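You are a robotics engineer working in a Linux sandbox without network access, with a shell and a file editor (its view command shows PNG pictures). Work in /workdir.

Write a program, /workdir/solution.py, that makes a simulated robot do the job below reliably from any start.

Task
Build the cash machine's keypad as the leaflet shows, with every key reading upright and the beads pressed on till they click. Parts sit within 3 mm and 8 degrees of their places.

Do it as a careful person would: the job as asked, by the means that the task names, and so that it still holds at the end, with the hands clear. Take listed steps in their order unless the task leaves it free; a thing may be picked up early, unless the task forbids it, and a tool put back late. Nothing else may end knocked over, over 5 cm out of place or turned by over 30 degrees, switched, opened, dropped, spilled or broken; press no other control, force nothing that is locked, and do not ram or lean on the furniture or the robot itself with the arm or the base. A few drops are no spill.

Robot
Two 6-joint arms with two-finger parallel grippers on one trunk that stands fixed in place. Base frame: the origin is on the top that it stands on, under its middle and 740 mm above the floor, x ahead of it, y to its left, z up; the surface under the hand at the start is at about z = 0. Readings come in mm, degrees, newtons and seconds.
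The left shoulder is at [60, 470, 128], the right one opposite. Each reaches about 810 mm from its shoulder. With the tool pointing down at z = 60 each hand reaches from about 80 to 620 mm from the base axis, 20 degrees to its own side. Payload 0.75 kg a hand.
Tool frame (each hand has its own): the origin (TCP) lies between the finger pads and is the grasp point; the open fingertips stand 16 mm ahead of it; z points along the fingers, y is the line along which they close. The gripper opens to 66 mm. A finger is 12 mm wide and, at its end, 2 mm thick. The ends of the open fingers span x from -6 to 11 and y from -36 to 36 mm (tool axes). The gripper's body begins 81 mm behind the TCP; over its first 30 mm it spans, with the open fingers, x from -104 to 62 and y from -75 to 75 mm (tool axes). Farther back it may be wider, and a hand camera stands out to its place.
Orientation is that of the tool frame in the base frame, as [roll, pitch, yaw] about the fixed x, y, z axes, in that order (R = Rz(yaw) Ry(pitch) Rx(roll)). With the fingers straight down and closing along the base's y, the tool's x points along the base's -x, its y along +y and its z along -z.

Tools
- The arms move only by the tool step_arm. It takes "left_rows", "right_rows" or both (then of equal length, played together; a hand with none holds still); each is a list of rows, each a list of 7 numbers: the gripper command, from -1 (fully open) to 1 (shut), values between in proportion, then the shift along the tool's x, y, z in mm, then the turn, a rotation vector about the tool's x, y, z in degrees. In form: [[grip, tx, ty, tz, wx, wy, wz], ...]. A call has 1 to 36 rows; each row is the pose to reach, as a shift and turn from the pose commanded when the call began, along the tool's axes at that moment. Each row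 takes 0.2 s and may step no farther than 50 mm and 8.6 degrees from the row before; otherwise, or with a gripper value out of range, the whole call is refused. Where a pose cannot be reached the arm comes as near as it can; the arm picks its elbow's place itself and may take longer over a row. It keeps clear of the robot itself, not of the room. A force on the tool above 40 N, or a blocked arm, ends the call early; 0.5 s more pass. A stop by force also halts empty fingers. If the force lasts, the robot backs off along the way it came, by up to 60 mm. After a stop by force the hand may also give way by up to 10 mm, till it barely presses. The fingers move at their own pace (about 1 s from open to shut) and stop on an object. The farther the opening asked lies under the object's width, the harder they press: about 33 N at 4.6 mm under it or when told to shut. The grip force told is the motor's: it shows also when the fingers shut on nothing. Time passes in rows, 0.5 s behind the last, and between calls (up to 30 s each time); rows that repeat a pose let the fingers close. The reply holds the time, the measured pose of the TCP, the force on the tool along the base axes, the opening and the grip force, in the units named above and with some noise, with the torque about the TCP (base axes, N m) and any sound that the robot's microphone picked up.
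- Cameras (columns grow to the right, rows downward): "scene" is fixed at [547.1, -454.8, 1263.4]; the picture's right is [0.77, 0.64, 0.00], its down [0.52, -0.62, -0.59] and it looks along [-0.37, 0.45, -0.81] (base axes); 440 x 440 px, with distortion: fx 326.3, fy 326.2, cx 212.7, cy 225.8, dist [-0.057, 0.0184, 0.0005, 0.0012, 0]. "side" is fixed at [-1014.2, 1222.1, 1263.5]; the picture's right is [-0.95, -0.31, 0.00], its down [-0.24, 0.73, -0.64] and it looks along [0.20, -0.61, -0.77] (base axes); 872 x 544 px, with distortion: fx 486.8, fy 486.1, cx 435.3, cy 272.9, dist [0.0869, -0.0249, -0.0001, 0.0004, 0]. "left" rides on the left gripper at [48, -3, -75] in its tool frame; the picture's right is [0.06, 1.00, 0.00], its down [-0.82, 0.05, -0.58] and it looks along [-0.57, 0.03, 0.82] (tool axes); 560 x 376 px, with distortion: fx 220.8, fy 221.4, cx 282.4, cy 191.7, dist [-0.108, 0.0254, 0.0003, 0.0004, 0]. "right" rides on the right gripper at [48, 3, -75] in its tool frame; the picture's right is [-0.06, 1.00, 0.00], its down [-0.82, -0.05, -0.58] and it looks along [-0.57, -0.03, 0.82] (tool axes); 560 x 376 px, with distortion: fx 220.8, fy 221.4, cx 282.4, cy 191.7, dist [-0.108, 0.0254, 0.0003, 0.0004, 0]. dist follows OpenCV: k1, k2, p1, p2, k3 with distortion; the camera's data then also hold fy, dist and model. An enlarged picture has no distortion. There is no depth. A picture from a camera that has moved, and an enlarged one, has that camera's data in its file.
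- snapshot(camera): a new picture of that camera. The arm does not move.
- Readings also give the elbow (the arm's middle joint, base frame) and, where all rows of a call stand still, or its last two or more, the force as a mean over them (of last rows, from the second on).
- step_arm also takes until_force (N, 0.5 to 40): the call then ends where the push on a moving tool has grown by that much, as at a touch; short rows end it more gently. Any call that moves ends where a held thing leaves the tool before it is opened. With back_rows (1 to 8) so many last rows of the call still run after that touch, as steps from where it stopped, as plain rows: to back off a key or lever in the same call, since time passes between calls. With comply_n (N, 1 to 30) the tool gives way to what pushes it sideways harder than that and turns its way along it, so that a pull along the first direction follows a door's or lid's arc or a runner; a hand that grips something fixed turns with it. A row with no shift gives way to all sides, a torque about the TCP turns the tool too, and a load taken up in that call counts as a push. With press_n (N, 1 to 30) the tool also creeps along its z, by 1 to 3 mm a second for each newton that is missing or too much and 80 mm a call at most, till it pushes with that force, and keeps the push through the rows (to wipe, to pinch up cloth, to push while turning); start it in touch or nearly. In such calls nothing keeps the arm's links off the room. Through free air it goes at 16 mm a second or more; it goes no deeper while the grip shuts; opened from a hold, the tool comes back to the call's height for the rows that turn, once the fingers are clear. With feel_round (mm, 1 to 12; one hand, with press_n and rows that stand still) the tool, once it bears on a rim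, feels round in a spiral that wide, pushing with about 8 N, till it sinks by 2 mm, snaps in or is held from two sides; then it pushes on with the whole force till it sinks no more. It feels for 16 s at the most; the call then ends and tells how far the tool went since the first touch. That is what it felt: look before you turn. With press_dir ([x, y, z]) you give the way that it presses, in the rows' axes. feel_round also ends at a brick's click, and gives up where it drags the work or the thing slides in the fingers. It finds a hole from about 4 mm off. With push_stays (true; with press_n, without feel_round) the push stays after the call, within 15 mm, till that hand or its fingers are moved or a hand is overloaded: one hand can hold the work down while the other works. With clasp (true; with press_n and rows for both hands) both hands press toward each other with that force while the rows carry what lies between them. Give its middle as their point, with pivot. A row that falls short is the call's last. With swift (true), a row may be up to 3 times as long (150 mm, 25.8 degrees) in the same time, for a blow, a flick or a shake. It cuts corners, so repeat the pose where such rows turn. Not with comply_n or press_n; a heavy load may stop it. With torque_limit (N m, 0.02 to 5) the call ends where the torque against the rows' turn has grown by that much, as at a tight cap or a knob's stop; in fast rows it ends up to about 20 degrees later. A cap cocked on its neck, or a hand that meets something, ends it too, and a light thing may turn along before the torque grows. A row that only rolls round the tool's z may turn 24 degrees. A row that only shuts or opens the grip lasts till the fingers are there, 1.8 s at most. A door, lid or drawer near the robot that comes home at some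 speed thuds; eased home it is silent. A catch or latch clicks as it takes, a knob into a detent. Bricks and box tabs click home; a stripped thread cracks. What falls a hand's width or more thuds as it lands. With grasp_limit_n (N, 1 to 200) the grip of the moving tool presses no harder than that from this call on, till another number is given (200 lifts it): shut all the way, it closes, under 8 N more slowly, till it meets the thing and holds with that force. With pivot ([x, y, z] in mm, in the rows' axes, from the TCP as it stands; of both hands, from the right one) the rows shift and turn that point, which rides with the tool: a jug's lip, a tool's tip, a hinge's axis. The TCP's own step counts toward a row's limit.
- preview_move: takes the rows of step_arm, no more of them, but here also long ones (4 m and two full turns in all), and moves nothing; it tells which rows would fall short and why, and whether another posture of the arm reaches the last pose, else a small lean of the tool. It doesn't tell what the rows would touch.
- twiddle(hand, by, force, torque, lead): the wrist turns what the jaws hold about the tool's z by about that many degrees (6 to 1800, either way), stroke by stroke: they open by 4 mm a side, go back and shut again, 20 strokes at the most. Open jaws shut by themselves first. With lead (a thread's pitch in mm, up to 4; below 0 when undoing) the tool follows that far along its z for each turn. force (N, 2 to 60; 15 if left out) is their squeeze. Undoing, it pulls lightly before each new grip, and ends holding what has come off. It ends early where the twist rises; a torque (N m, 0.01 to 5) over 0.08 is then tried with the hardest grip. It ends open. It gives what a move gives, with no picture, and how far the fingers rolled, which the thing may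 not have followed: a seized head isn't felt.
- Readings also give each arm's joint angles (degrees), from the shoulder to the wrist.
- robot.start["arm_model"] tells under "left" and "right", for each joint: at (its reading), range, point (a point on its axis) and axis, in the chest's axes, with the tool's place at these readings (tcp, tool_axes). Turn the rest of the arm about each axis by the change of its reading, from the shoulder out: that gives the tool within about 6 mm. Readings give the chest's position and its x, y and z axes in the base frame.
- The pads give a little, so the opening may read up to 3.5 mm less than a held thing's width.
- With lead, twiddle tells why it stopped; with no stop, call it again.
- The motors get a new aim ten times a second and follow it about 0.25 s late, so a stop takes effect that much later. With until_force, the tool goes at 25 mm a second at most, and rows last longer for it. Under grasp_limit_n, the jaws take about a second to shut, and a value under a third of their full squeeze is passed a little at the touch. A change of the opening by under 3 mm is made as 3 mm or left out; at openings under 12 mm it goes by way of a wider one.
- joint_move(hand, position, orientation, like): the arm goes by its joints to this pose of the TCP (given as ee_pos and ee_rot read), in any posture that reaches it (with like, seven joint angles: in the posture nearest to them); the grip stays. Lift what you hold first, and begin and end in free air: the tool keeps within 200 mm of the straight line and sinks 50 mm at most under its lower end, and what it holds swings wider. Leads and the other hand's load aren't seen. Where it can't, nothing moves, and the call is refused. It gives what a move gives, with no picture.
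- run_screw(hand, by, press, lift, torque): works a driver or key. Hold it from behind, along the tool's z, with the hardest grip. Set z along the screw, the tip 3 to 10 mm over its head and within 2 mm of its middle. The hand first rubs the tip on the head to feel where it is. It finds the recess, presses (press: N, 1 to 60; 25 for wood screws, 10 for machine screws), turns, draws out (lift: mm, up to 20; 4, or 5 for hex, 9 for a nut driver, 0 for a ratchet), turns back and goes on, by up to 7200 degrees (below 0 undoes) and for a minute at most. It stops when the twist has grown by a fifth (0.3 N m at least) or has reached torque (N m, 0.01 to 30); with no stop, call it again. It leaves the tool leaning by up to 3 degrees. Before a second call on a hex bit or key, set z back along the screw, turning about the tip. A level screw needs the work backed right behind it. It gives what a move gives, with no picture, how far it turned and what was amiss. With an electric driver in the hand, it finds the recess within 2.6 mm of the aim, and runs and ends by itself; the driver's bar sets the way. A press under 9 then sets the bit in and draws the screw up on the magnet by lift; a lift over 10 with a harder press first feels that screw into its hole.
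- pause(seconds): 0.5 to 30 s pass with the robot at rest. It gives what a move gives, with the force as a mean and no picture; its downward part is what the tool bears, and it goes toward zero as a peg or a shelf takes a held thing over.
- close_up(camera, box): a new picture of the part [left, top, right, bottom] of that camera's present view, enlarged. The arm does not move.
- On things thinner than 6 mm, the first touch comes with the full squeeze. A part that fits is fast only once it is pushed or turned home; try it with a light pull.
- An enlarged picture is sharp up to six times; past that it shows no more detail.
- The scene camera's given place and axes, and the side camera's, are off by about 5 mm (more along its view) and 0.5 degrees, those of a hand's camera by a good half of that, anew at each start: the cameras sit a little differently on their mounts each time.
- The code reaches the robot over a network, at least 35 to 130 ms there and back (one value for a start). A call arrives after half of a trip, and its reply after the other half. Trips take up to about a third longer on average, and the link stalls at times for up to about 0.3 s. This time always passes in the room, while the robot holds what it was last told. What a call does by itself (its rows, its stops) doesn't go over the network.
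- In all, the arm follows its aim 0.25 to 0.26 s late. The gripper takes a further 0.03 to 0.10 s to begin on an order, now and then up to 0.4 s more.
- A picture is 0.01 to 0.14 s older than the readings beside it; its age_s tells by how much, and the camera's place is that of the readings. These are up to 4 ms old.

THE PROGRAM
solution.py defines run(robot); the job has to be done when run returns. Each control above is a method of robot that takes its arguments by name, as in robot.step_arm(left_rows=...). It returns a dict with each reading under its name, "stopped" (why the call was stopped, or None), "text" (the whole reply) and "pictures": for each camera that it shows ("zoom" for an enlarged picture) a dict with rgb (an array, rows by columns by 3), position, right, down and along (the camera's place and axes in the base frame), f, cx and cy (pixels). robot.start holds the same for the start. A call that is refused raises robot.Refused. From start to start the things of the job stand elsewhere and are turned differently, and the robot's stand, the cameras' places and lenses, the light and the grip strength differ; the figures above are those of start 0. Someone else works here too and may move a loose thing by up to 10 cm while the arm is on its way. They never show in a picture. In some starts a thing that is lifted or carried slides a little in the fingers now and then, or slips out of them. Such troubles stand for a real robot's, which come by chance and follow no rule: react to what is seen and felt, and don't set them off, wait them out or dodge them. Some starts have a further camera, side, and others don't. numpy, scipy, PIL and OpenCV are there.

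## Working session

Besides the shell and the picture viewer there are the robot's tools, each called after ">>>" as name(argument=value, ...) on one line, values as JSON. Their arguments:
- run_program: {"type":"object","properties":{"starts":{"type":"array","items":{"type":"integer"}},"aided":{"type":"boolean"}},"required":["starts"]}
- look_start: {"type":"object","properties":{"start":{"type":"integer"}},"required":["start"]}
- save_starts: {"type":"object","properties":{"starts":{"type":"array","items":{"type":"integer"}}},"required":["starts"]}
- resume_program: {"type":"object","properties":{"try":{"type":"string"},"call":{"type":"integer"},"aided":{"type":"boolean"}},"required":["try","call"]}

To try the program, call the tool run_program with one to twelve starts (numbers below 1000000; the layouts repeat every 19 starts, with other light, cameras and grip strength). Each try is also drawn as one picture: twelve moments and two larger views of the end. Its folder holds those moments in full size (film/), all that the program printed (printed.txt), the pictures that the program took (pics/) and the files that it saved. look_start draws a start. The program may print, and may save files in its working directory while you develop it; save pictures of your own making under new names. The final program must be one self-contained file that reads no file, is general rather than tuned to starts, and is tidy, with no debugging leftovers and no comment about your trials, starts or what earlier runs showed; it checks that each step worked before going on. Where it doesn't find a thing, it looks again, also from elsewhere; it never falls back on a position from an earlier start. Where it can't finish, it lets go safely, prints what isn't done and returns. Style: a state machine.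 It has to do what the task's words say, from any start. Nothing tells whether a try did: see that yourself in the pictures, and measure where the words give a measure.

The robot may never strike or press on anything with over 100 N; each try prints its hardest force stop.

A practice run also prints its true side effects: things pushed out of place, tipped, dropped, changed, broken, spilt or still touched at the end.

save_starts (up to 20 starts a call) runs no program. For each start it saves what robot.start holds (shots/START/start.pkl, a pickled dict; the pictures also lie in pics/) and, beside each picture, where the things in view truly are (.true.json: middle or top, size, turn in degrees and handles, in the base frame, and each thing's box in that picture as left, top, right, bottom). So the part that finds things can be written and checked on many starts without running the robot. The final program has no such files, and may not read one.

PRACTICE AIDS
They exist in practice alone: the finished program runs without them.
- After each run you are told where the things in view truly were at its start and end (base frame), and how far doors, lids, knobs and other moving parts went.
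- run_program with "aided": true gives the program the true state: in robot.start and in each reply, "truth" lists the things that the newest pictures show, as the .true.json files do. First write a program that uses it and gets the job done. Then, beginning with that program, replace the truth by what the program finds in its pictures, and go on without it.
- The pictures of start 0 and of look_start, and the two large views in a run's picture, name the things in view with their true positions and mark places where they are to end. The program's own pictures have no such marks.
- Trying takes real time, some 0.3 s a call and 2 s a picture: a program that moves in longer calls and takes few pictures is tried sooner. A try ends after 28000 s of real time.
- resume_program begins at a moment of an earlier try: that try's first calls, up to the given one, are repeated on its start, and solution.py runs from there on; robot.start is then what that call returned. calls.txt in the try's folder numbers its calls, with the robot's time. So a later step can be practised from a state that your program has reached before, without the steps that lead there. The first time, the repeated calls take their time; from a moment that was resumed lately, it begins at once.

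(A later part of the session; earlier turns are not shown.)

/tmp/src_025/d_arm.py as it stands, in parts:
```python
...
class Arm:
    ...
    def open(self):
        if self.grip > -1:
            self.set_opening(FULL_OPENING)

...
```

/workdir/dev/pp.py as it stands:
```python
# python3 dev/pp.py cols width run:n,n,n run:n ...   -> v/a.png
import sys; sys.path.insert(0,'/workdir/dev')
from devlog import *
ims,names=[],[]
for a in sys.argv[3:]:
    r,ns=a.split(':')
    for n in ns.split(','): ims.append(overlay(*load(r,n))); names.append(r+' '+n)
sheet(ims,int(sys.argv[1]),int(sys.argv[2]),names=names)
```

View /workdir/runs/025_start213/film.png

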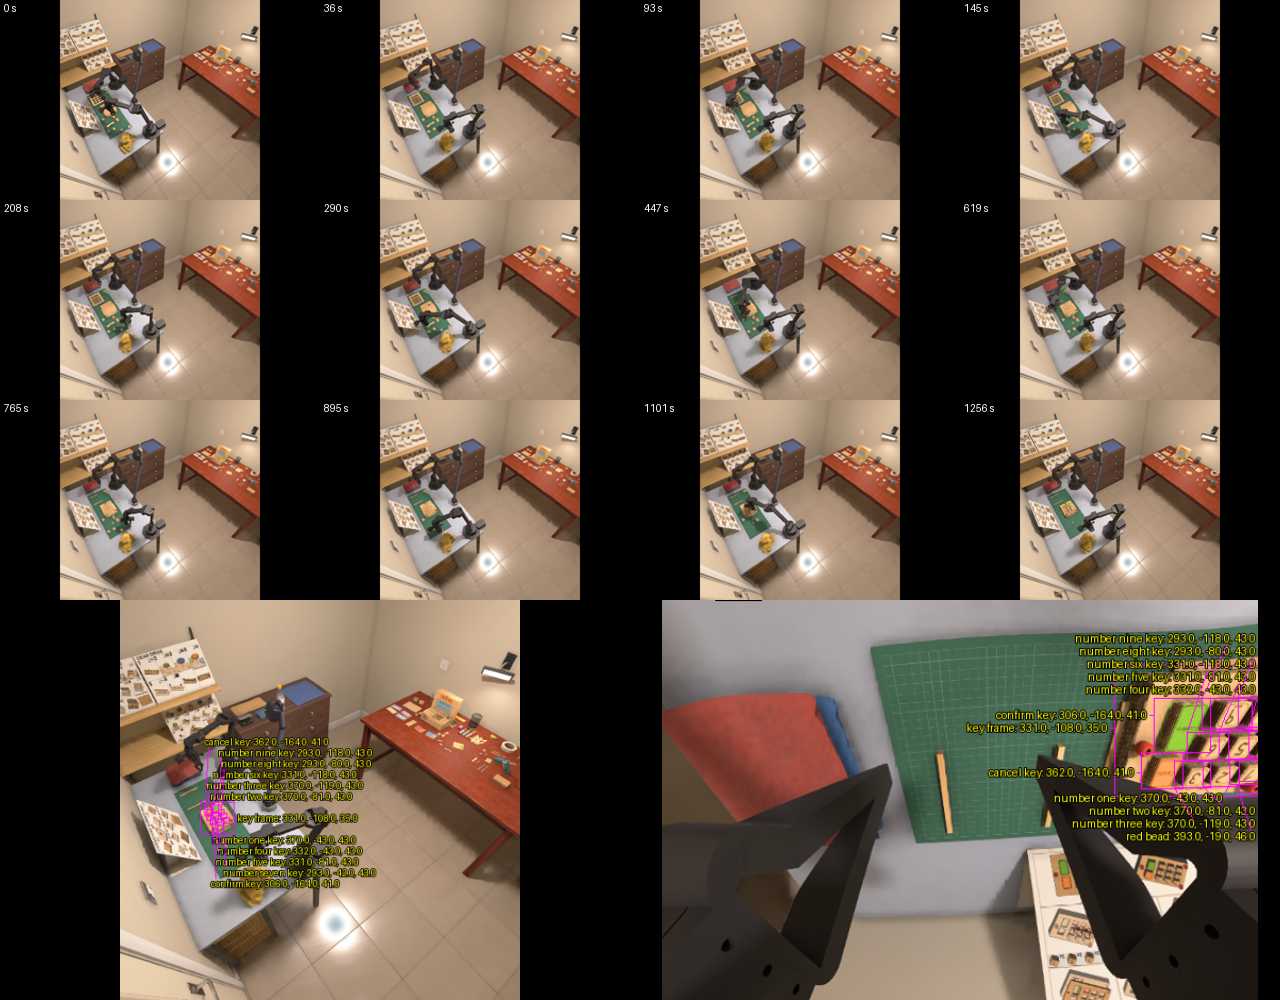

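```bash
cd /workdir; f() { sed -n "$2,$3p" runs/025_start$1/log.txt | grep -vE "^   err|glance|settled" | cut -c1-200; echo ------; }; f 202 1285 1325; f 214 222 275
```

```text
      pic 130 call 619
   refit key 0.98 1.00 1.00 [0.0 -0.1 -0.3 -0.1 -0.6 -0.1]
      pic 131 call 619
CHECK 6 1 [0.0 -0.1 -0.3 -0.1 -0.6 -0.1]
== CHOOSE 6 call 619 t 894 cpu 80
 move 7 right final cost 15.36 lean 0.00 21.88 gaps 7 7 caution 1.00
== PICK 7 call 638 t 894 cpu 81
   TEXT ['head pan, tilt: [-16.8, 60.8]']
   TEXT ['head pan, tilt: [-16.8, 60.8]']
   refit key 0.99 1.00 0.99 [0.9 0.9 0.7 -0.2 0.2 -0.8]
      pic 132 call 642
   read 7 0.99
   TEXT ['head pan, tilt: [-16.8, 60.8]']
   TEXT ['head pan, tilt: [-16.8, 60.8]']
   TEXT ['head pan, tilt: [-16.8, 60.8]']
TROUBLE a move of the right arm was cut short
== RECOVER 7 call 645 t 906 cpu 81
   TEXT ['head pan, tilt: [-16.8, 60.8]']
== CHOOSE 7 call 646 t 908 cpu 81
 move 7 right final cost 18.51 lean 0.00 20.97 gaps 7 4 caution 1.00
== PICK 7 call 666 t 908 cpu 82
   TEXT ['head pan, tilt: [-16.8, 60.8]']
   TEXT ['head pan, tilt: [-16.8, 60.8]']
   refit key 1.00 1.00 1.00 [0.5 0.1 0.3 0.1 -0.3 0.1]
      pic 133 call 670
   read 7 0.98
   TEXT ['head pan, tilt: [-16.8, 60.8]']
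   TEXT ['head pan, tilt: [-16.8, 60.8]']
   TEXT ['head pan, tilt: [-16.8, 60.8]']
   TEXT ['head pan, tilt: [-16.8, 60.8]']
------
   staged [-0.0 -0.3 0.3 1.2 0.5 1.5]
== CHOOSE stick call 184 t 278 cpu 33
 move stick left [427.6 32.4 18.3] cost 97.38 lean -62.00 28.02 gaps 7 7 caution 1.00
== PICK stick call 184 t 278 cpu 34
   refit stick 0.91 0.70 0.91 [-1.5 0.5 -0.2 2.2 -1.5 -7.7]
      pic 34 call 189
== CHOOSE stick call 189 t 285 cpu 35
 move stick left [427.6 32.4 18.3] cost 100.03 lean -62.00 28.00 gaps 7 7 caution 1.00
== PICK stick call 189 t 285 cpu 35
   refit stick 0.86 0.70 0.91 [-3.2 -2.3 0.2 0.5 -0.4 0.2]
      pic 35 call 193
   STOPPED stopped in row 6 (left hand): the force on the tool passed its limit at 40 N (the readings are from after the stop); the commanded pose is now the measured one
   TEXT ['stops so far: 1, the hardest at 40 N', 'stopped in row 6 (left hand): the force on the tool passed its limit at 40 N (the readings are from after the stop); the commanded pose is now the mea
TROUBLE a move of the left arm was cut short
== RECOVER stick call 198 t 298 cpu 36
   TEXT ['stops so far: 1, the hardest at 40 N']
== CHOOSE stick call 199 t 300 cpu 36
 move stick left [367.6 92.4 18.3] cost 111.78 lean 62.00 28.00 gaps 7 7 caution 1.00
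== PICK stick call 199 t 300 cpu 37
   TEXT ['stops so far: 1, the hardest at 40 N']
   TEXT ['stops so far: 1, the hardest at 40 N']
   TEXT ['stops so far: 1, the hardest at 40 N']
   refit stick 0.74 0.88 0.35 [-18.5 2.5 -0.5 0.9 -3.7 1.5]
      pic 36 call 204
 identify [431.4 110.7 18.0]
   TEXT ['stops so far: 1, the hardest at 40 N']
   TEXT ['stops so far: 1, the hardest at 40 N']
      pic 37 call 208
   TEXT ['stops so far: 1, the hardest at 40 N']
   TEXT ['stops so far: 1, the hardest at 40 N']
      pic 38 call 212
   shapes [('stick', np.float64(0.75))]
   TEXT ['stops so far: 1, the hardest at 40 N']
   TEXT ['stops so far: 1, the hardest at 40 N']
   TEXT ['stops so far: 1, the hardest at 40 N']
------
```

```bash
cd /workdir; cat src/d_arm.py | sed -n 55,300p
```

```text
    SPREAD = np.array([3.0] * 6 + [6.0] * 3 + [3.0] * 3 + [4.0] * 3 + [0.4] * 3 + [0.2] * 2 + [2.0] * 2 + [0.7] * 4)
    LOCAL = np.array([0.08, 0.08, 0.08, 0.5, 0.5, 0.5])

    def __init__(self, side):
        self.side = side
        self.state = np.zeros(len(self.SPREAD) + 6)
        self.covariance = np.diag(np.r_[self.SPREAD, self.LOCAL] ** 2)
        self.last = np.zeros(6)

    def _terms(self, reading):
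        """Effect of each error source on the tool, the posture, and how much of the last local error holds."""
        q = joints_for(self.side, reading)[0]
        joints, tool = links(self.side, q)
        place, axes = tool[:3, 3], tool[:3, :3]
        shoulder, elbow, wrist = joints[1][1], joints[2][1], joints[3][1]
        spin_axes = np.array([axis for axis, _ in joints] + list(axes.T) + [X, Y])
        pivots = np.array([point for _, point in joints] + [place] * 3 + [shoulder] * 2)
        spins = np.c_[spin_axes, np.radians(np.cross(spin_axes, place - pivots))]
        ways = np.concatenate([np.eye(3), axes.T, turn(Z * q[0]).T, unit(np.array([elbow - shoulder, wrist - elbow]))])
        slides = np.c_[np.zeros_like(ways), ways]
        load = (np.cross(0.6 * place + 0.4 * wrist - pivots[1:5], -Z) * spin_axes[1:5]).sum(1) / 300
        kept = math.exp(-norm((q - self.last) * [1, 1, 1, 1, 1, 0.4]) / 40)
        return np.concatenate([spins[:6], slides[:9], spins[6:], slides[9:], spins[1:5] * load[:, None]]).T, q, kept

    def error(self, reading):
        terms, _, kept = self._terms(reading)
        return terms @ self.state[:-6] + kept * self.state[-6:]

    def true(self, reading):
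        return nudged(reading, self.error(reading))

    def reading_for(self, tool, rounds=3):
        reading = tool
        for _ in range(rounds):
            reading = nudged(tool, -self.error(reading))
        return reading

    def doubt(self, reading):
        """Covariance of true(reading)."""
        terms, _, kept = self._terms(reading)
        design = np.c_[terms, kept * np.eye(6)]
        return design @ self.covariance @ design.T + np.diag(self.LOCAL ** 2 * (1 - kept ** 2))

    def loosen(self):
        self.covariance += np.diag(np.r_[0.3 * self.SPREAD, self.LOCAL] ** 2)

    def learn(self, reading, tool, covariance):
        terms, self.last, kept = self._terms(reading)
        fade = np.r_[np.ones(len(self.SPREAD)), np.full(6, kept)]
        self.state *= fade
        self.covariance *= np.outer(fade, fade)
        self.covariance[-6:, -6:] += np.diag(self.LOCAL ** 2 * (1 - kept ** 2) + (0.2 * self.LOCAL) ** 2)
        design = np.c_[terms, np.eye(6)]
        gain = self.covariance @ design.T @ np.linalg.inv(design @ self.covariance @ design.T + covariance)
        self.state += gain @ (step_to(tool, reading) - design @ self.state)
        self.covariance -= gain @ design @ self.covariance
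        self.covariance = (self.covariance + self.covariance.T) / 2


def moved_covariance(covariance, offset):
    """Covariance of a pose step, taken about a point so far from the one it was given for."""
    change = np.eye(6)
    change[3:, :3] = np.radians(np.cross(np.eye(3), offset)).T
    return change @ covariance @ change.T


class Trouble(Exception):
    """A step did not work out."""


class Link:
    """The robot's controls, with an ear for the beads: they snap when they go home and pop when they come off."""

    def __init__(self, robot):
        self.robot = robot
        self.clicked = False

    def call(self, control, **arguments):
        reply = getattr(self.robot, control)(**arguments)
        for sound in re.findall(r"snap|click|pop", " ".join(re.findall(r"heard:.*", reply["text"]))):
            self.clicked = sound != "pop"
        return reply


class Arm:
    """One arm with its gripper and camera. Poses are true ones unless they are called readings."""

    def __init__(self, link, side):
        self.link, self.side = link, side
        self.sign = 1 if side == "left" else -1
        self.calibration = Calibration(side)
        self.note(link.call("pause", seconds=1))
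        self.aim = self.q.copy()
        self.grip = -1.0
        picture = link.call("snapshot", camera=side)["pictures"][side]
        self.mount = shifted(inverse(self.reading) @ camera_pose(picture), -TIP_OFFSET * X)
        self.mounted = False
        self.lens = View(picture, np.eye(4))

    def note(self, reply):
        axes = Rotation.from_euler("xyz", reply[self.side + "_ee_rot"], degrees=True).as_matrix()
        self.reading = pose(reply[self.side + "_ee_pos"], axes)
        self.q = joints_for(self.side, self.reading)[0]
        self.opening = reply[self.side + "_gripper_width"]
        self.force = np.array(reply[self.side + "_ft_force"])
        self.given_mount = None

    @property
    def tool(self):
        return self.calibration.true(self.reading)

    def joints(self, tool, rounds=3):
        return joints_for(self.side, self.calibration.reading_for(tool, rounds))

    def room(self, tool):
        return room(self.side, *self.joints(tool))

    def rows(self, aims):
        origin = inverse(tool_at(self.side, self.aim))
        steps = [origin @ tool_at(self.side, q) for q in aims]
        return {self.side + "_rows": [[float(v) for v in (self.grip, *step[:3, 3], *turn_of(step))] for step in steps]}

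    def clears_foot(self, tools):
        """Whether the robot lets the hand take these poses; it is asked if they lie near the arm's foot."""
        if foot_room(self.side, np.array(tools)).min() > 25:
            return True
        path = [self.joints(tool)[0] for tool in tools]
        lead_in = list(np.linspace(self.aim, path[0], 5)[1:-1])
        text = self.link.call("preview_move", **self.rows(lead_in + path))["text"]
        return all(int(row) <= len(lead_in) for row in re.findall(r"\d+", text.split("(")[0]))

    def send(self, aims):
        """Plays joint aims as rows. Returns whether they were cut short."""
        for first in range(0, len(aims), 20):
            chunk = aims[first:first + 20]
            reply = self.link.call("step_arm", **self.rows(chunk))
            self.note(reply)
            self.aim = chunk[-1].copy()
            if reply["stopped"] or "out of reach" in reply["text"]:
                self.aim = self.q.copy()
                return True
        return False

    def with_lead(self, path):
        """Aims that run ahead of a joint path by the play that friction gives each joint."""
        play = np.array([0.13, 0.0, 0.3, 0.12, 0.2, 0.13])
        side, previous, aims = np.zeros(6), self.q, []
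        for q in path:
            play[1] = 0.55 + 0.01 * max(q[1], 0)
            side = np.clip(side + (q - previous) / [0.05, 0.06, 0.07, 0.12, 0.12, 0.2], -1, 1)
            aims.append(q + play * side)
            previous = q
        return aims

    def paced(self, path, speed):
        """A joint path from the present posture, resampled into rows that start and end gently."""
        path = np.array([self.q, *path])
        tools = [tool_at(self.side, q) for q in path]
        steps = np.array([step_to(b, a) for a, b in zip(tools, tools[1:])])
        rows = np.maximum(np.linalg.norm(steps[:, 3:], axis=1) / speed, np.linalg.norm(steps[:, :3], axis=1) / 5.8)
        marks = np.r_[0, np.cumsum(rows + 1e-6)]
        pace = np.ones(int(marks[-1]) + 2)
        pace[[0, -1]] = 0.5
        ticks = np.cumsum(pace) / pace.sum() * marks[-1]
        return list(np.array([np.interp(ticks, marks, column) for column in path.T]).T)

    def follow(self, path, speed, touching=False):
        """Runs a joint path and ends with every joint slack in its play. What is left of the way in free air
        tells how far the commanded pose has drifted."""
        aims = self.with_lead(self.paced(path, speed))
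        if self.send(self.bridged(aims + [aims[-1], path[-1]])):
            raise Trouble("a move of the %s arm was cut short" % self.side)
        log('   err', self.side, int(touching), len(aims), 10 * (self.q - self.aim), step_to(self.reading, tool_at(self.side, self.aim))[3:])  #dbg
        if not touching:
            self.aim += 0.35 * (self.q - self.aim)

    def bridged(self, aims):
        """The aims, led in from the present one if that lies far off, as after a push."""
        gap = step_to(tool_at(self.side, aims[0]), tool_at(self.side, self.aim))
        count = int(max(norm(gap[3:]) / 40, norm(gap[:3]) / 7)) + 1
        return [self.aim + (aims[0] - self.aim) * k / count for k in range(1, count)] + aims

    def line(self, goal):
        """Joint path of a straight move."""
        start, end = self.reading, self.calibration.reading_for(goal)
        step = step_to(end, start)
        count = int(max(norm(step[3:]) / 10, norm(step[:3]) / 5)) + 1
        return [joints_for(self.side, nudged(start, step * k / count))[0] for k in range(1, count + 1)]

    def slide(self, goal, speed=10.0, touching=False):
        self.follow(self.line(goal), speed, touching)

    def settle(self, goal, sideways=0.6, height=1.2, tries=4, speed=6.0):
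        """Repeats short moves until the fingertips are at the goal, asking less as the tries run out."""
        for attempt in range(tries + 1):
            miss = step_to(goal @ pose(Z * TIP), self.tool @ pose(Z * TIP)) / (1 + (attempt / tries) ** 2)
            if norm(miss[3:5]) < sideways and abs(miss[5]) < height and norm(miss[:3]) < 0.8:
                return True
            if attempt < tries:
                self.slide(goal, speed)
        return False

    def push(self, limit):
        """Leans straight down, harder step by step, until a click is heard or the force is at its limit.
        Then it eases off, but not so far that it could pull on what it holds."""
        joints, tool = links(self.side, self.q)
        give = np.array([np.cross(axis, apply(tool, Z * TIP) - point) @ -Z for axis, point in joints]) / JOINT_STIFFNESS
        start = self.aim
        for force in range(8, 60, 4):
            if self.link.clicked or self.send([start + force * give] * 3) or self.force[2] > limit:
                break
        log('   pushed', force, self.force, self.link.clicked, step_to(self.reading, tool))  #dbg
        self.send(list(np.linspace(self.aim, self.q + 7 * give, 4)[1:]))

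    def set_opening(self, opening):
        self.grip = float(np.clip(1 - 2 * opening / FULL_OPENING, -1, 1))
        self.send([self.aim, self.aim])

    def open(self):
        if self.grip > -1:
            self.set_opening(FULL_OPENING)

    def picture(self, around=None, radius=0.0):
        """A picture of the hand's camera; enlarged to a ball of that radius if a point is given."""
        if around is None:
            picture = self.link.call("snapshot", camera=self.side)["pictures"][self.side]
        else:
            self.lens.camera = self.tool @ self.mount
            height, width = self.lens.shape
            half = float(np.clip(radius * self.lens.scale(around), height / 12, height / 2 - 1))
            half = np.array([half * width / height, half])
            middle = np.clip(self.lens.project(around), half, np.array([width, height]) - half)
            box = [int(round(value)) for value in (*(middle - half), *(middle + half))]
            picture = self.link.call("close_up", camera=self.side, box=box)["pictures"]["zoom"]
        if self.given_mount is None:
            self.given_mount = inverse(self.reading) @ camera_pose(picture)
        self.reading = camera_pose(picture) @ inverse(self.given_mount)
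        self.q = joints_for(self.side, self.reading)[0]
        view = View(picture, self.tool @ self.mount)
        view.hidden = finger_mask(view, self.mount, self.opening)
        return view
```

```bash
cd /workdir; grep -E "^64[2-6]" runs/025_start202/calls.txt | cut -c1-300; sed -n 1297,1304p runs/025_start202/log.txt | cut -c1-200; cat dev/devlog.py | sed -n 1,60p;  sed -n 195,226p runs/025_start214/log.txt | grep -vE "^   err|glance|settled" | cut -c1-200; python3 dev/pp.py 3 450 025_start214:31,32,33,34,35,36
```

```text
642 901.3 s close_up
643 903.1 s step_arm
644 904.9 s step_arm
645 905.9 s step_arm
646 908.3 s step_arm
      pic 132 call 642
   read 7 0.99
   TEXT ['head pan, tilt: [-16.8, 60.8]']
   err right 0 4 [-4.1 -0.5 0.9 -1.3 -6.5 -1.8] [1.3 0.8 -0.0]
   TEXT ['head pan, tilt: [-16.8, 60.8]']
   err right 0 4 [4.0 -4.8 -0.6 -0.9 5.7 5.6] [-0.4 -0.0 1.8]
   TEXT ['head pan, tilt: [-16.8, 60.8]']
TROUBLE a move of the right arm was cut short
import numpy as np,cv2,pickle,os,time,gzip
class D: on=False; f=None; calls=0; t=0; pic=0; n=0
def fmt(a):
    if isinstance(a,np.ndarray): return '['+' '.join('%.1f'%v for v in a.ravel())+']'
    return '%.2f'%a if isinstance(a,(float,np.floating)) else str(a)
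def log(*a):
    if D.f: print(*map(fmt,a),file=D.f,flush=True)
def show(view,kind=None,frame=None):
    if not D.f: return
    D.n+=1; os.makedirs('dbg',exist_ok=True)
    jpg=cv2.imencode('.jpg',view.rgb.astype(np.uint8)[...,::-1],[cv2.IMWRITE_JPEG_QUALITY,96,cv2.IMWRITE_JPEG_SAMPLING_FACTOR,cv2.IMWRITE_JPEG_SAMPLING_FACTOR_444])[1]
    pickle.dump((jpg,view.focal,view.centre,view.lens,view.camera,cv2.imencode('.png',view.hidden.astype(np.uint8))[1],kind,frame),open('dbg/%03d.pkl'%D.n,'wb'))
    log('      pic',D.n,'call',D.calls)
def load(run,n):
    import core
    jpg,f,c,lens,cam,hid,kind,frame=pickle.load(open('/workdir/runs/%s/dbg/%03d.pkl'%(run,int(n)),'rb'))
    v=core.View(dict(rgb=cv2.imdecode(jpg,1)[...,::-1],f=f[0],fy=f[1],cx=c[0]+.5,cy=c[1]+.5,dist=lens),cam); v.hidden=cv2.imdecode(hid,0)>0
    return v,kind,frame
def overlay(view,kind,frame,e=None):
    import core
    im=view.rgb.astype(np.uint8).copy()
    if kind:
        e=e or (core.base_edges if kind=='base' else core.part_edges(kind))(view,frame)
        for u in view.project(core.apply(frame,e.points)):
            if np.abs(u).max()<3000: cv2.circle(im,(int(u[0]*16),int(u[1]*16)),16,(0,60,255),-1,cv2.LINE_AA,4)
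    return im
def sheet(ims,cols,width,out='/workdir/v/a.png',names=None):
    ims=[cv2.resize(np.ascontiguousarray(i),(width,width*i.shape[0]//i.shape[1]),interpolation=cv2.INTER_AREA) for i in ims]
    for i,n in zip(ims,names or []): cv2.putText(i,str(n),(3,12),0,0.4,(255,255,0),1,cv2.LINE_AA)
    h=max(i.shape[0] for i in ims); S=np.zeros((h*-(-len(ims)//cols),width*cols,3),np.uint8)
    for k,i in enumerate(ims): S[k//cols*h:k//cols*h+i.shape[0],k%cols*width:(k%cols+1)*width]=i
    cv2.imwrite(out,S[...,::-1])
class Wrap:
    def __init__(s,r): s.r=r; s.start=r.start; s.Refused=r.Refused
    def __getattr__(s,n):
        def f(**k):
            D.calls+=1; r=getattr(s.r,n)(**k); D.t=r.get('time',D.t)
            if r.get('stopped'): log('   STOPPED',r['stopped'])
            snd=[l for l in r['text'].split('\n') if 'sound' in l.lower() or 'heard' in l.lower()]
            if snd: log('   SOUND',snd)
            if n=='step_arm':
                odd=[l for l in r['text'].split('\n') if not l.startswith(('left','right','time','chest','heard'))]
                if odd: log('   TEXT',odd)
            return r
        return f
    def __getstate__(s): return {'x':1}
    def __setstate__(s,d): pass
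def checkpoint(job,state):
    if not D.f: return
    log('==',state.name,job.step,'call',D.calls,'t',round(D.t),'cpu',round(time.process_time()))
    os.makedirs('ck',exist_ok=True)
    with gzip.open('ck/%d.pkl'%D.calls,'wb',1) as f: pickle.dump((job,state,D.calls),f)
== CHOOSE switch call 163 t 245 cpu 32
 move stick left [427.6 112.4 17.0] cost 85.93 lean -90.00 22.99 gaps 5 7 caution 1.00
== PICK stick call 163 t 245 cpu 33
   refit stick 0.96 0.76 0.98 [-0.1 -0.3 0.1 2.0 -1.6 -3.2]
      pic 31 call 168
   at grasp [0.1 0.0 -0.3 0.1 -0.3 -0.3]
   shut 15.50 17.00
   refit stick 0.87 0.72 0.99 [-0.5 -1.1 -0.5 0.4 0.2 1.4]
      pic 32 call 176
   in hand [-0.4 -1.1 0.7 -0.1 0.3 -1.6]
== STAGE stick call 176 t 265 cpu 33
   refit stick 0.92 0.72 0.98 [0.6 1.5 0.4 -1.5 -0.3 1.2]
      pic 33 call 181
   in hand [-1.2 0.4 0.6 0.2 -0.2 -3.4]
   staged [-0.0 -0.3 0.3 1.2 0.5 1.5]
== CHOOSE stick call 184 t 278 cpu 33
 move stick left [427.6 32.4 18.3] cost 97.38 lean -62.00 28.02 gaps 7 7 caution 1.00
```

View /workdir/v/a.png

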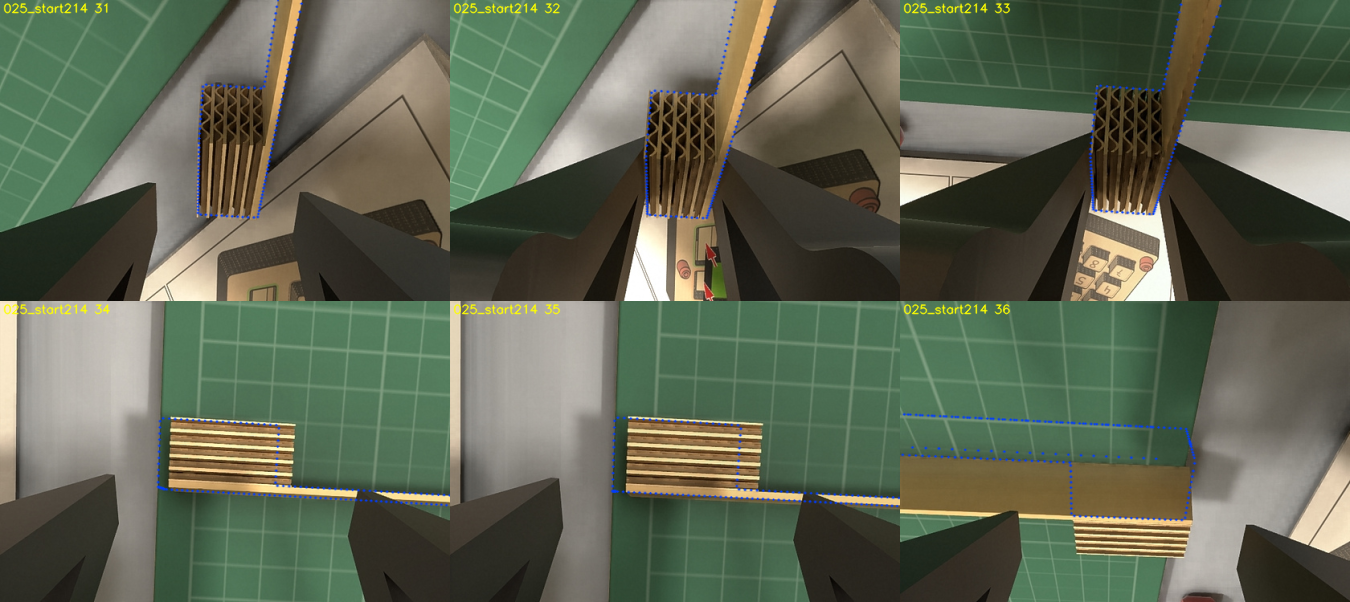

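```bash
cd /workdir; f() { sed -n "$2,$3p" runs/025_start$1/log.txt | grep -vE "^   err|glance|settled|TEXT|  pic " | cut -c1-170; echo ------; }; f 205 735 790; f 210 470 500; f 213 560 600
```

```text
   refit key 0.35 1.00 0.62 [-0.2 4.4 -3.3 -5.3 -1.8 -1.5]
 identify [451.2 304.6 18.0]
   plate 0.00 0.00 [0.0 0.0 0.0 0.0 0.0 0.0]
  found key 1 [442.8 300.3 18.5] yaw -0.23 tilt 0.00
  found key 1 [444.8 292.2 39.5] yaw -0.46 tilt 0.67
== CHOOSE 1 call 509 t 762 cpu 71
 move 1 left final cost 3.01 lean 0.00 0.67 gaps 7 7 caution 1.00
== PICK 1 call 509 t 762 cpu 71
   refit key 0.55 1.00 0.66 [-6.8 2.7 0.5 2.0 1.2 -1.7]
   read 7 0.48
   at grasp [0.2 0.1 0.0 -0.3 -0.0 0.2]
   shut 0.00 26.00
TROUBLE the fingers did not close on the key
== RECOVER 1 call 519 t 783 cpu 71
== CHOOSE 1 call 520 t 786 cpu 71
 move 1 left final cost 4.40 lean 0.00 6.71 gaps 7 7 caution 1.00
== PICK 1 call 520 t 786 cpu 72
   refit key 0.75 1.00 0.81 [1.9 3.4 0.7 -1.9 1.7 -4.4]
   read 1 0.86
== CHOOSE 1 call 526 t 799 cpu 72
 move 1 left final cost 5.49 lean 0.00 7.14 gaps 7 7 caution 1.00
== PICK 1 call 526 t 799 cpu 73
   refit key 0.70 1.00 0.85 [0.2 -1.1 -1.5 1.6 4.5 -11.5]
   read 2 0.36
== CHOOSE 1 call 530 t 805 cpu 73
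 move 1 left final cost 5.23 lean 0.00 6.16 gaps 7 7 caution 1.00
== PICK 1 call 530 t 805 cpu 74
   refit key 1.00 1.00 1.00 [4.3 -4.7 0.2 -3.8 0.9 -2.4]
   read 1 0.98
   at grasp [0.1 0.1 0.1 0.1 -0.5 0.0]
   shut 24.80 26.00
------
 move bead 2 left final cost 3.54 lean 0.00 0.00 gaps 7 5 caution 1.00
== PICK bead 2 call 333 t 519 cpu 73
   refit bead 0.96 1.00 0.87 [1.1 1.2 -0.7 0.1 0.1 -0.3]
   at grasp [-0.2 0.1 0.2 0.5 0.3 -0.8]
   shut 15.60 17
   refit bead 0.96 1.00 0.82 [-1.1 -1.8 0.1 0.4 -0.9 4.1]
   in hand [1.3 1.5 -0.1 0.6 0.3 -4.9]
== SEAT bead 2 call 346 t 543 cpu 74
TROUBLE the fingers sit too low on the bead
== RECOVER bead 2 call 346 t 543 cpu 74
   recover 15.60 [452.7 108.4 39.2]
   refit bead 0.93 1.00 0.83 [-0.0 0.1 -0.1 0.0 -0.0 0.1]
   in hand [1.1 1.5 -0.1 0.7 0.3 -5.1]
   refit bead 0.96 1.00 0.82 [0.1 -0.1 0.0 0.0 0.0 -0.0]
------
   at grasp [-0.0 0.1 -0.1 -0.5 0.4 0.9]
   shut 14.80 17
   refit bead 0.92 1.00 0.91 [-10.9 -0.2 1.8 0.3 0.3 0.2]
   in hand [-0.5 -10.9 -1.1 2.7 0.1 0.9]
== STAGE bead 3 call 405 t 626 cpu 73
   refit bead 0.88 1.00 0.91 [-0.1 0.8 -0.2 0.0 0.3 -0.5]
   in hand [-0.1 -11.4 -0.5 2.7 0.1 1.4]
   staged [1.1 0.5 -1.7 3.7 -1.9 8.7]
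TROUBLE the spot for the bead is not free
== RECOVER bead 3 call 413 t 639 cpu 74
   recover 14.80 [480.2 -220.0 26.2]
   refit bead 0.86 1.00 0.91 [0.1 -0.0 0.2 -0.0 -0.1 0.2]
   in hand [0.0 -11.3 -0.6 2.7 0.1 1.2]
   refit bead 0.89 1.00 0.91 [-0.0 -0.0 0.3 0.1 0.3 0.2]
   in hand [-0.1 -11.4 -0.9 3.0 0.2 0.9]
== CHOOSE bead 3 call 425 t 655 cpu 74
 move bead 3 right [476.5 -198.1 17.4] cost 62.24 lean -60.00 18.15 gaps 3 7 caution 1.00
------
```

```bash
cd /workdir; python3 - <<'EOF'
import re,glob
for fn in sorted(glob.glob('runs/025_*/log.txt')):
    L=[l.rstrip() for l in open(fn) if not re.match(r'   err|   TEXT|      pic|   settled',l)]
    for i,l in enumerate(L):
        if l.startswith('== PICK'):
            j=next(k for k in range(i+1,len(L)) if L[k].startswith('=='))
            if L[j].startswith('== CHOOSE'):
                body=L[i+1:j]; g=[b for b in body if 'glance' in b][0].split()[2]
                r=[b for b in body if 'refit' in b][0]
                print(fn[14:17],l[8:].split(' t ')[0],g,r[9:],[b.strip() for b in body if 'read' in b or 'identify' in b])
EOF
```

```text
205 switch call 153 True switch 0.80 1.00 0.94 [-5.5 0.9 0.3 -0.3 -1.4 0.4] []
205 switch call 194 True switch 0.73 1.00 0.90 [-8.1 1.5 -0.1 -1.0 -2.8 3.4] []
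205 switch call 198 True switch 0.80 1.00 0.99 [9.2 4.2 1.0 -0.4 2.3 -2.3] []
205 1 call 447 True key 0.32 1.00 0.66 [0.6 3.6 -0.0 -6.4 1.5 -9.6] ['identify [450.8 304.2 18.0]']
205 1 call 457 True key 0.57 1.00 0.67 [-7.2 0.9 -0.1 2.2 1.1 -4.4] ['read 7 0.45']
205 1 call 463 True key 0.50 1.00 0.33 [-5.8 5.9 -4.5 -0.9 -0.7 10.9] ['identify [446.9 293.2 18.0]']
205 1 call 471 True key 0.53 1.00 0.63 [-3.0 -9.7 1.7 -1.6 -5.7 -1.1] ['identify [442.8 308.6 18.0]']
205 1 call 479 True key 0.31 1.00 0.49 [0.8 9.9 -8.7 -4.6 0.6 -0.9] ['identify [450.6 307.4 18.0]']
205 1 call 489 True key 0.54 1.00 0.66 [-7.1 1.1 0.0 2.3 0.5 -3.1] ['identify [444.7 292.8 18.0]']
205 1 call 499 True key 0.35 1.00 0.62 [-0.2 4.4 -3.3 -5.3 -1.8 -1.5] ['identify [451.2 304.6 18.0]']
205 1 call 520 True key 0.75 1.00 0.81 [1.9 3.4 0.7 -1.9 1.7 -4.4] ['read 1 0.86']
205 1 call 526 True key 0.70 1.00 0.85 [0.2 -1.1 -1.5 1.6 4.5 -11.5] ['read 2 0.36']
205 4 call 607 True key 0.82 1.00 0.87 [-2.3 0.8 0.1 -2.8 -3.0 -9.0] ['read 4 0.92']
205 4 call 613 True key 1.00 1.00 1.00 [2.1 -0.1 -0.1 -4.7 -0.2 -11.2] ['read 4 0.98']
207 2 call 383 True key 0.99 1.00 0.43 [-0.0 -0.1 0.4 0.2 -0.3 0.8] ['identify [238.8 -155.6 18.0]']
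207 2 call 393 True key 0.99 1.00 0.44 [0.0 -0.1 -0.6 0.1 -0.1 0.8] ['identify [238.8 -155.7 18.0]']
207 2 call 401 True key 0.99 1.00 0.44 [0.0 0.2 0.1 -0.0 -0.1 0.8] ['identify [238.9 -155.8 18.0]']
207 2 call 409 True key 0.99 1.00 0.45 [0.0 0.2 -0.0 0.0 -0.2 0.8] ['identify [238.9 -155.8 18.0]']
207 2 call 417 True key 0.99 1.00 0.49 [0.1 -0.1 -0.4 0.2 -0.3 1.0] ['identify [238.8 -155.7 18.0]']
207 2 call 425 True key 0.99 1.00 0.44 [0.1 0.1 -0.0 0.0 -0.3 1.0] ['identify [238.9 -155.8 18.0]']
207 2 call 433 True key 1.00 1.00 0.45 [-0.0 0.1 -0.0 -0.0 -0.5 0.9] ['identify [238.9 -155.8 18.0]']
207 7 call 627 False key 1.00 1.00 0.27 [0.6 -0.2 -0.0 -0.2 0.1 0.3] ['identify [91.5 -88.6 10.0]']
207 7 call 636 True key 1.00 1.00 0.27 [0.4 -0.3 0.0 0.1 -0.1 0.2] ['identify [91.5 -88.6 10.0]']
208 5 call 477 True key 0.46 1.00 0.00 [-1.3 -1.3 3.1 0.1 0.5 1.3] ['identify [245.1 -299.8 18.0]']
208 9 call 780 True key 1.00 1.00 1.00 [1.0 0.4 -0.0 -0.8 -5.1 1.0] ['read 9 0.98']
209 1 call 377 True key 0.42 1.00 0.62 [2.4 -5.0 -0.3 -4.4 0.5 -0.8] ['identify [217.8 403.5 18.0]']
209 1 call 408 True key 0.77 1.00 0.87 [-2.5 -0.4 0.2 1.9 -4.6 -8.7] ['read 1 0.88']
209 1 call 434 True key 0.99 1.00 0.98 [1.4 0.4 -0.0 1.1 -2.6 -10.9] ['read 1 0.98']
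209 1 call 460 True key 0.25 1.00 0.00 [3.7 -3.8 7.3 5.6 0.8 -1.2] ['identify [208.8 402.8 18.0]']
209 6 call 819 True key 0.90 1.00 0.79 [-6.1 2.3 0.1 0.2 0.9 5.2] []
209 6 call 825 True key 0.97 1.00 0.95 [6.8 -3.7 0.8 -4.8 -2.8 -10.2] []
209 6 call 850 True key 0.89 1.00 1.00 [1.2 8.9 0.8 1.3 3.9 0.8] ['read 6 0.97']
209 6 call 854 True key 1.00 1.00 0.99 [-1.1 -8.9 -0.6 1.2 0.1 0.0] ['read 6 0.98']
210 switch call 157 True switch 0.80 1.00 0.97 [-3.7 2.2 0.3 -0.4 -0.5 -5.1] []
210 switch call 163 True switch 0.90 1.00 0.99 [-0.1 0.3 -0.3 0.4 0.3 6.7] []
210 2 call 478 True key 0.00 1.00 0.00 [0.0 0.0 0.0 0.0 0.0 0.0] ['identify [98.6 -159.3 10.0]']
212 1 call 442 True key 0.57 1.00 0.31 [-1.4 -1.2 4.8 -0.9 -3.9 2.8] ['identify [478.1 236.5 18.0]']
213 bead 3 call 387 True bead 0.79 1.00 0.96 [11.5 2.2 -0.3 0.2 0.1 -0.6] []
213 bead 3 call 391 True bead 0.85 1.00 0.97 [-10.4 -0.6 0.6 -0.1 1.0 0.5] []
213 bead 3 call 425 True bead 0.86 1.00 0.97 [-8.1 1.1 -0.9 -0.4 1.0 -0.6] []
213 bead 3 call 430 True bead 0.82 1.00 0.95 [8.4 0.7 -0.1 -0.0 0.3 -0.2] []
214 stick call 184 True stick 0.91 0.70 0.91 [-1.5 0.5 -0.2 2.2 -1.5 -7.7] []
214 stick call 199 True stick 0.74 0.88 0.35 [-18.5 2.5 -0.5 0.9 -3.7 1.5] ['identify [431.4 110.7 18.0]']
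214 stick call 244 True stick 0.27 0.86 0.67 [1.6 0.4 -0.7 -4.1 1.7 -0.8] ['identify [427.1 32.7 18.0]']
214 7 call 736 True key 0.46 1.00 0.59 [1.3 0.6 0.8 -5.2 -0.5 5.5] ['identify [219.0 -276.4 18.0]']
216 4 call 445 True key 0.43 1.00 0.68 [-3.4 9.7 -0.5 -5.6 -0.6 -0.3] ['identify [421.4 228.7 18.0]']
216 4 call 454 True key 0.40 1.00 0.64 [-6.8 4.3 0.6 -4.7 -1.9 0.2] ['identify [420.5 232.8 18.0]']
```

```bash
cd /workdir; p() { awk -v a=$2 '/^==/{for(i=1;i<=NF;i++) if($i=="call") c=$(i+1)} c==a&&/ pic /{print $2; exit}' runs/025_start$1/log.txt; }; python3 dev/pp.py 4 340 025_start205:$(p 205 447),$(p 205 607) 025_start207:$(p 207 383),$(p 207 627) 025_start209:$(p 209 377),$(p 209 819) 025_start216:$(p 216 445) 025_start214:$(p 214 736) 025_start210:$(p 210 333),$(($(p 210 333)+1)),$(($(p 210 333)+2)) 025_start213:$(($(p 213 405))); grep -h "found key [14] " runs/025_start205/log.txt runs/025_start209/log.txt runs/025_start216/log.txt | head -40 | uniq | head -24; grep -h "found key 6" runs/025_start209/log.txt;  grep -h "found key 7" runs/025_start214/log.txt; grep -n "class Colours" -A32 src/c_view.py
```

```text
  found key 4 [390.8 295.5 18.5] yaw -168.01 tilt 0.00
  found key 4 [398.7 298.5 39.5] yaw -167.92 tilt 0.41
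  found key 1 [442.8 300.5 18.5] yaw -0.63 tilt 0.00
  found key 1 [450.8 304.2 40.7] yaw -0.86 tilt 2.05
  found key 1 [442.9 300.1 18.5] yaw -0.23 tilt 0.00
  found key 1 [444.7 292.1 39.2] yaw 0.09 tilt 1.40
  found key 1 [443.0 300.5 18.5] yaw -0.24 tilt 0.00
  found key 1 [442.8 308.6 39.8] yaw -0.24 tilt 1.95
  found key 1 [443.0 300.3 18.5] yaw -0.33 tilt 0.00
  found key 1 [450.6 307.4 40.2] yaw -0.29 tilt 2.19
  found key 1 [442.9 300.3 18.5] yaw -0.25 tilt 0.00
  found key 1 [444.7 292.8 39.6] yaw -0.13 tilt 1.61
  found key 1 [443.0 300.4 18.5] yaw -0.24 tilt 0.00
  found key 1 [451.2 304.6 40.6] yaw -0.67 tilt 2.56
  found key 1 [442.8 300.3 18.5] yaw -0.23 tilt 0.00
  found key 1 [444.8 292.2 39.5] yaw -0.46 tilt 0.67
  found key 4 [461.8 324.0 15.3] yaw -141.55 tilt 18.07
  found key 1 [208.9 402.8 18.5] yaw 123.27 tilt 0.00
  found key 1 [217.8 403.5 39.6] yaw 123.44 tilt 0.27
  found key 1 [208.9 402.8 18.5] yaw 123.20 tilt 0.00
  found key 1 [205.5 410.4 39.5] yaw 123.12 tilt 0.83
  found key 1 [208.3 347.6 18.5] yaw 121.49 tilt 0.00
  found key 1 [398.4 126.7 18.5] yaw 93.86 tilt 0.00
  found key 4 [412.1 228.8 18.5] yaw -157.49 tilt 0.00
  found key 6 [212.8 212.5 26.9] yaw 90.74 tilt 90.77
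  found key 7 [212.3 -273.7 18.5] yaw 8.05 tilt 0.00
  found key 7 [219.0 -276.4 37.8] yaw 7.11 tilt 2.20
  found key 7 [212.4 -273.7 18.5] yaw 8.19 tilt 0.00
121:class Colours:
122-    """Masks of the colours on the bench, from the red and blue shares of each pixel."""
123-
124-    def __init__(self, rgb):
125-        smooth = blur(rgb, 0.9)
126-        logs = np.log(smooth + 3)
127-        red, blue = logs[..., 0] - logs[..., 1], logs[..., 2] - logs[..., 1]
128-        self.light = smooth.max(-1)
129-        self.warmth = red - blue
130-        self.mat = (red < -0.15) & (blue < -0.08) & (blue > -0.6) & (self.warmth < 0.25)
131-        self.lime = (red < 0.0) & (blue < -0.7)
132-        self.red = (red > 0.42) & (blue > np.maximum(-0.5 * red - 0.15, 0.25 - 1.1 * red))
133-        self.yellow = (red > 0.1) & (red < 0.48) & (blue < -0.76)
134-        self.warm = (self.warmth > np.where(self.light > 250, 0.27, 0.42)) & ~self.mat
135-        self.grey = (np.abs(self.warmth - 0.1) < 0.24) & (red > -0.15)
136-        self.black = (red > -0.15) & (self.light < 0.3 * np.percentile(self.light[::4, ::4], 80))
137-
138-
139-def grid_pose(view):
140-    """Camera pose that makes the mat's ruling square, its covariance, and where the heavy lines are."""
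141-    mat = morph(view.colours.mat & ~view.hidden, cv2.MORPH_ERODE, 2)
142-    if mat.sum() < 2500:
143-        return None
144-    light, weight = np.log(view.rgb.sum(2) + 10), mat.astype(np.float32)
145-    sigma = float(np.clip(view.focal[0] * 2 / max(view.eye[2], 60), 1.5, 6))
146-    relief = np.clip(light - blur(light * weight, sigma) / (blur(weight, sigma) + 1e-4), -0.12, 0.3)
147-    rows, columns = np.nonzero(mat)
148-    chosen = np.random.default_rng(0).permutation(len(rows))[:30000]
149-    rows, columns = rows[chosen], columns[chosen]
150-    rays, relief = view.rays(np.c_[columns, rows]), relief[rows, columns]
151-    camera = view.camera
152-    for absolute in (False,) * 4 + (True,) * 3:
153-        world = rays @ camera[:3, :3].T
```

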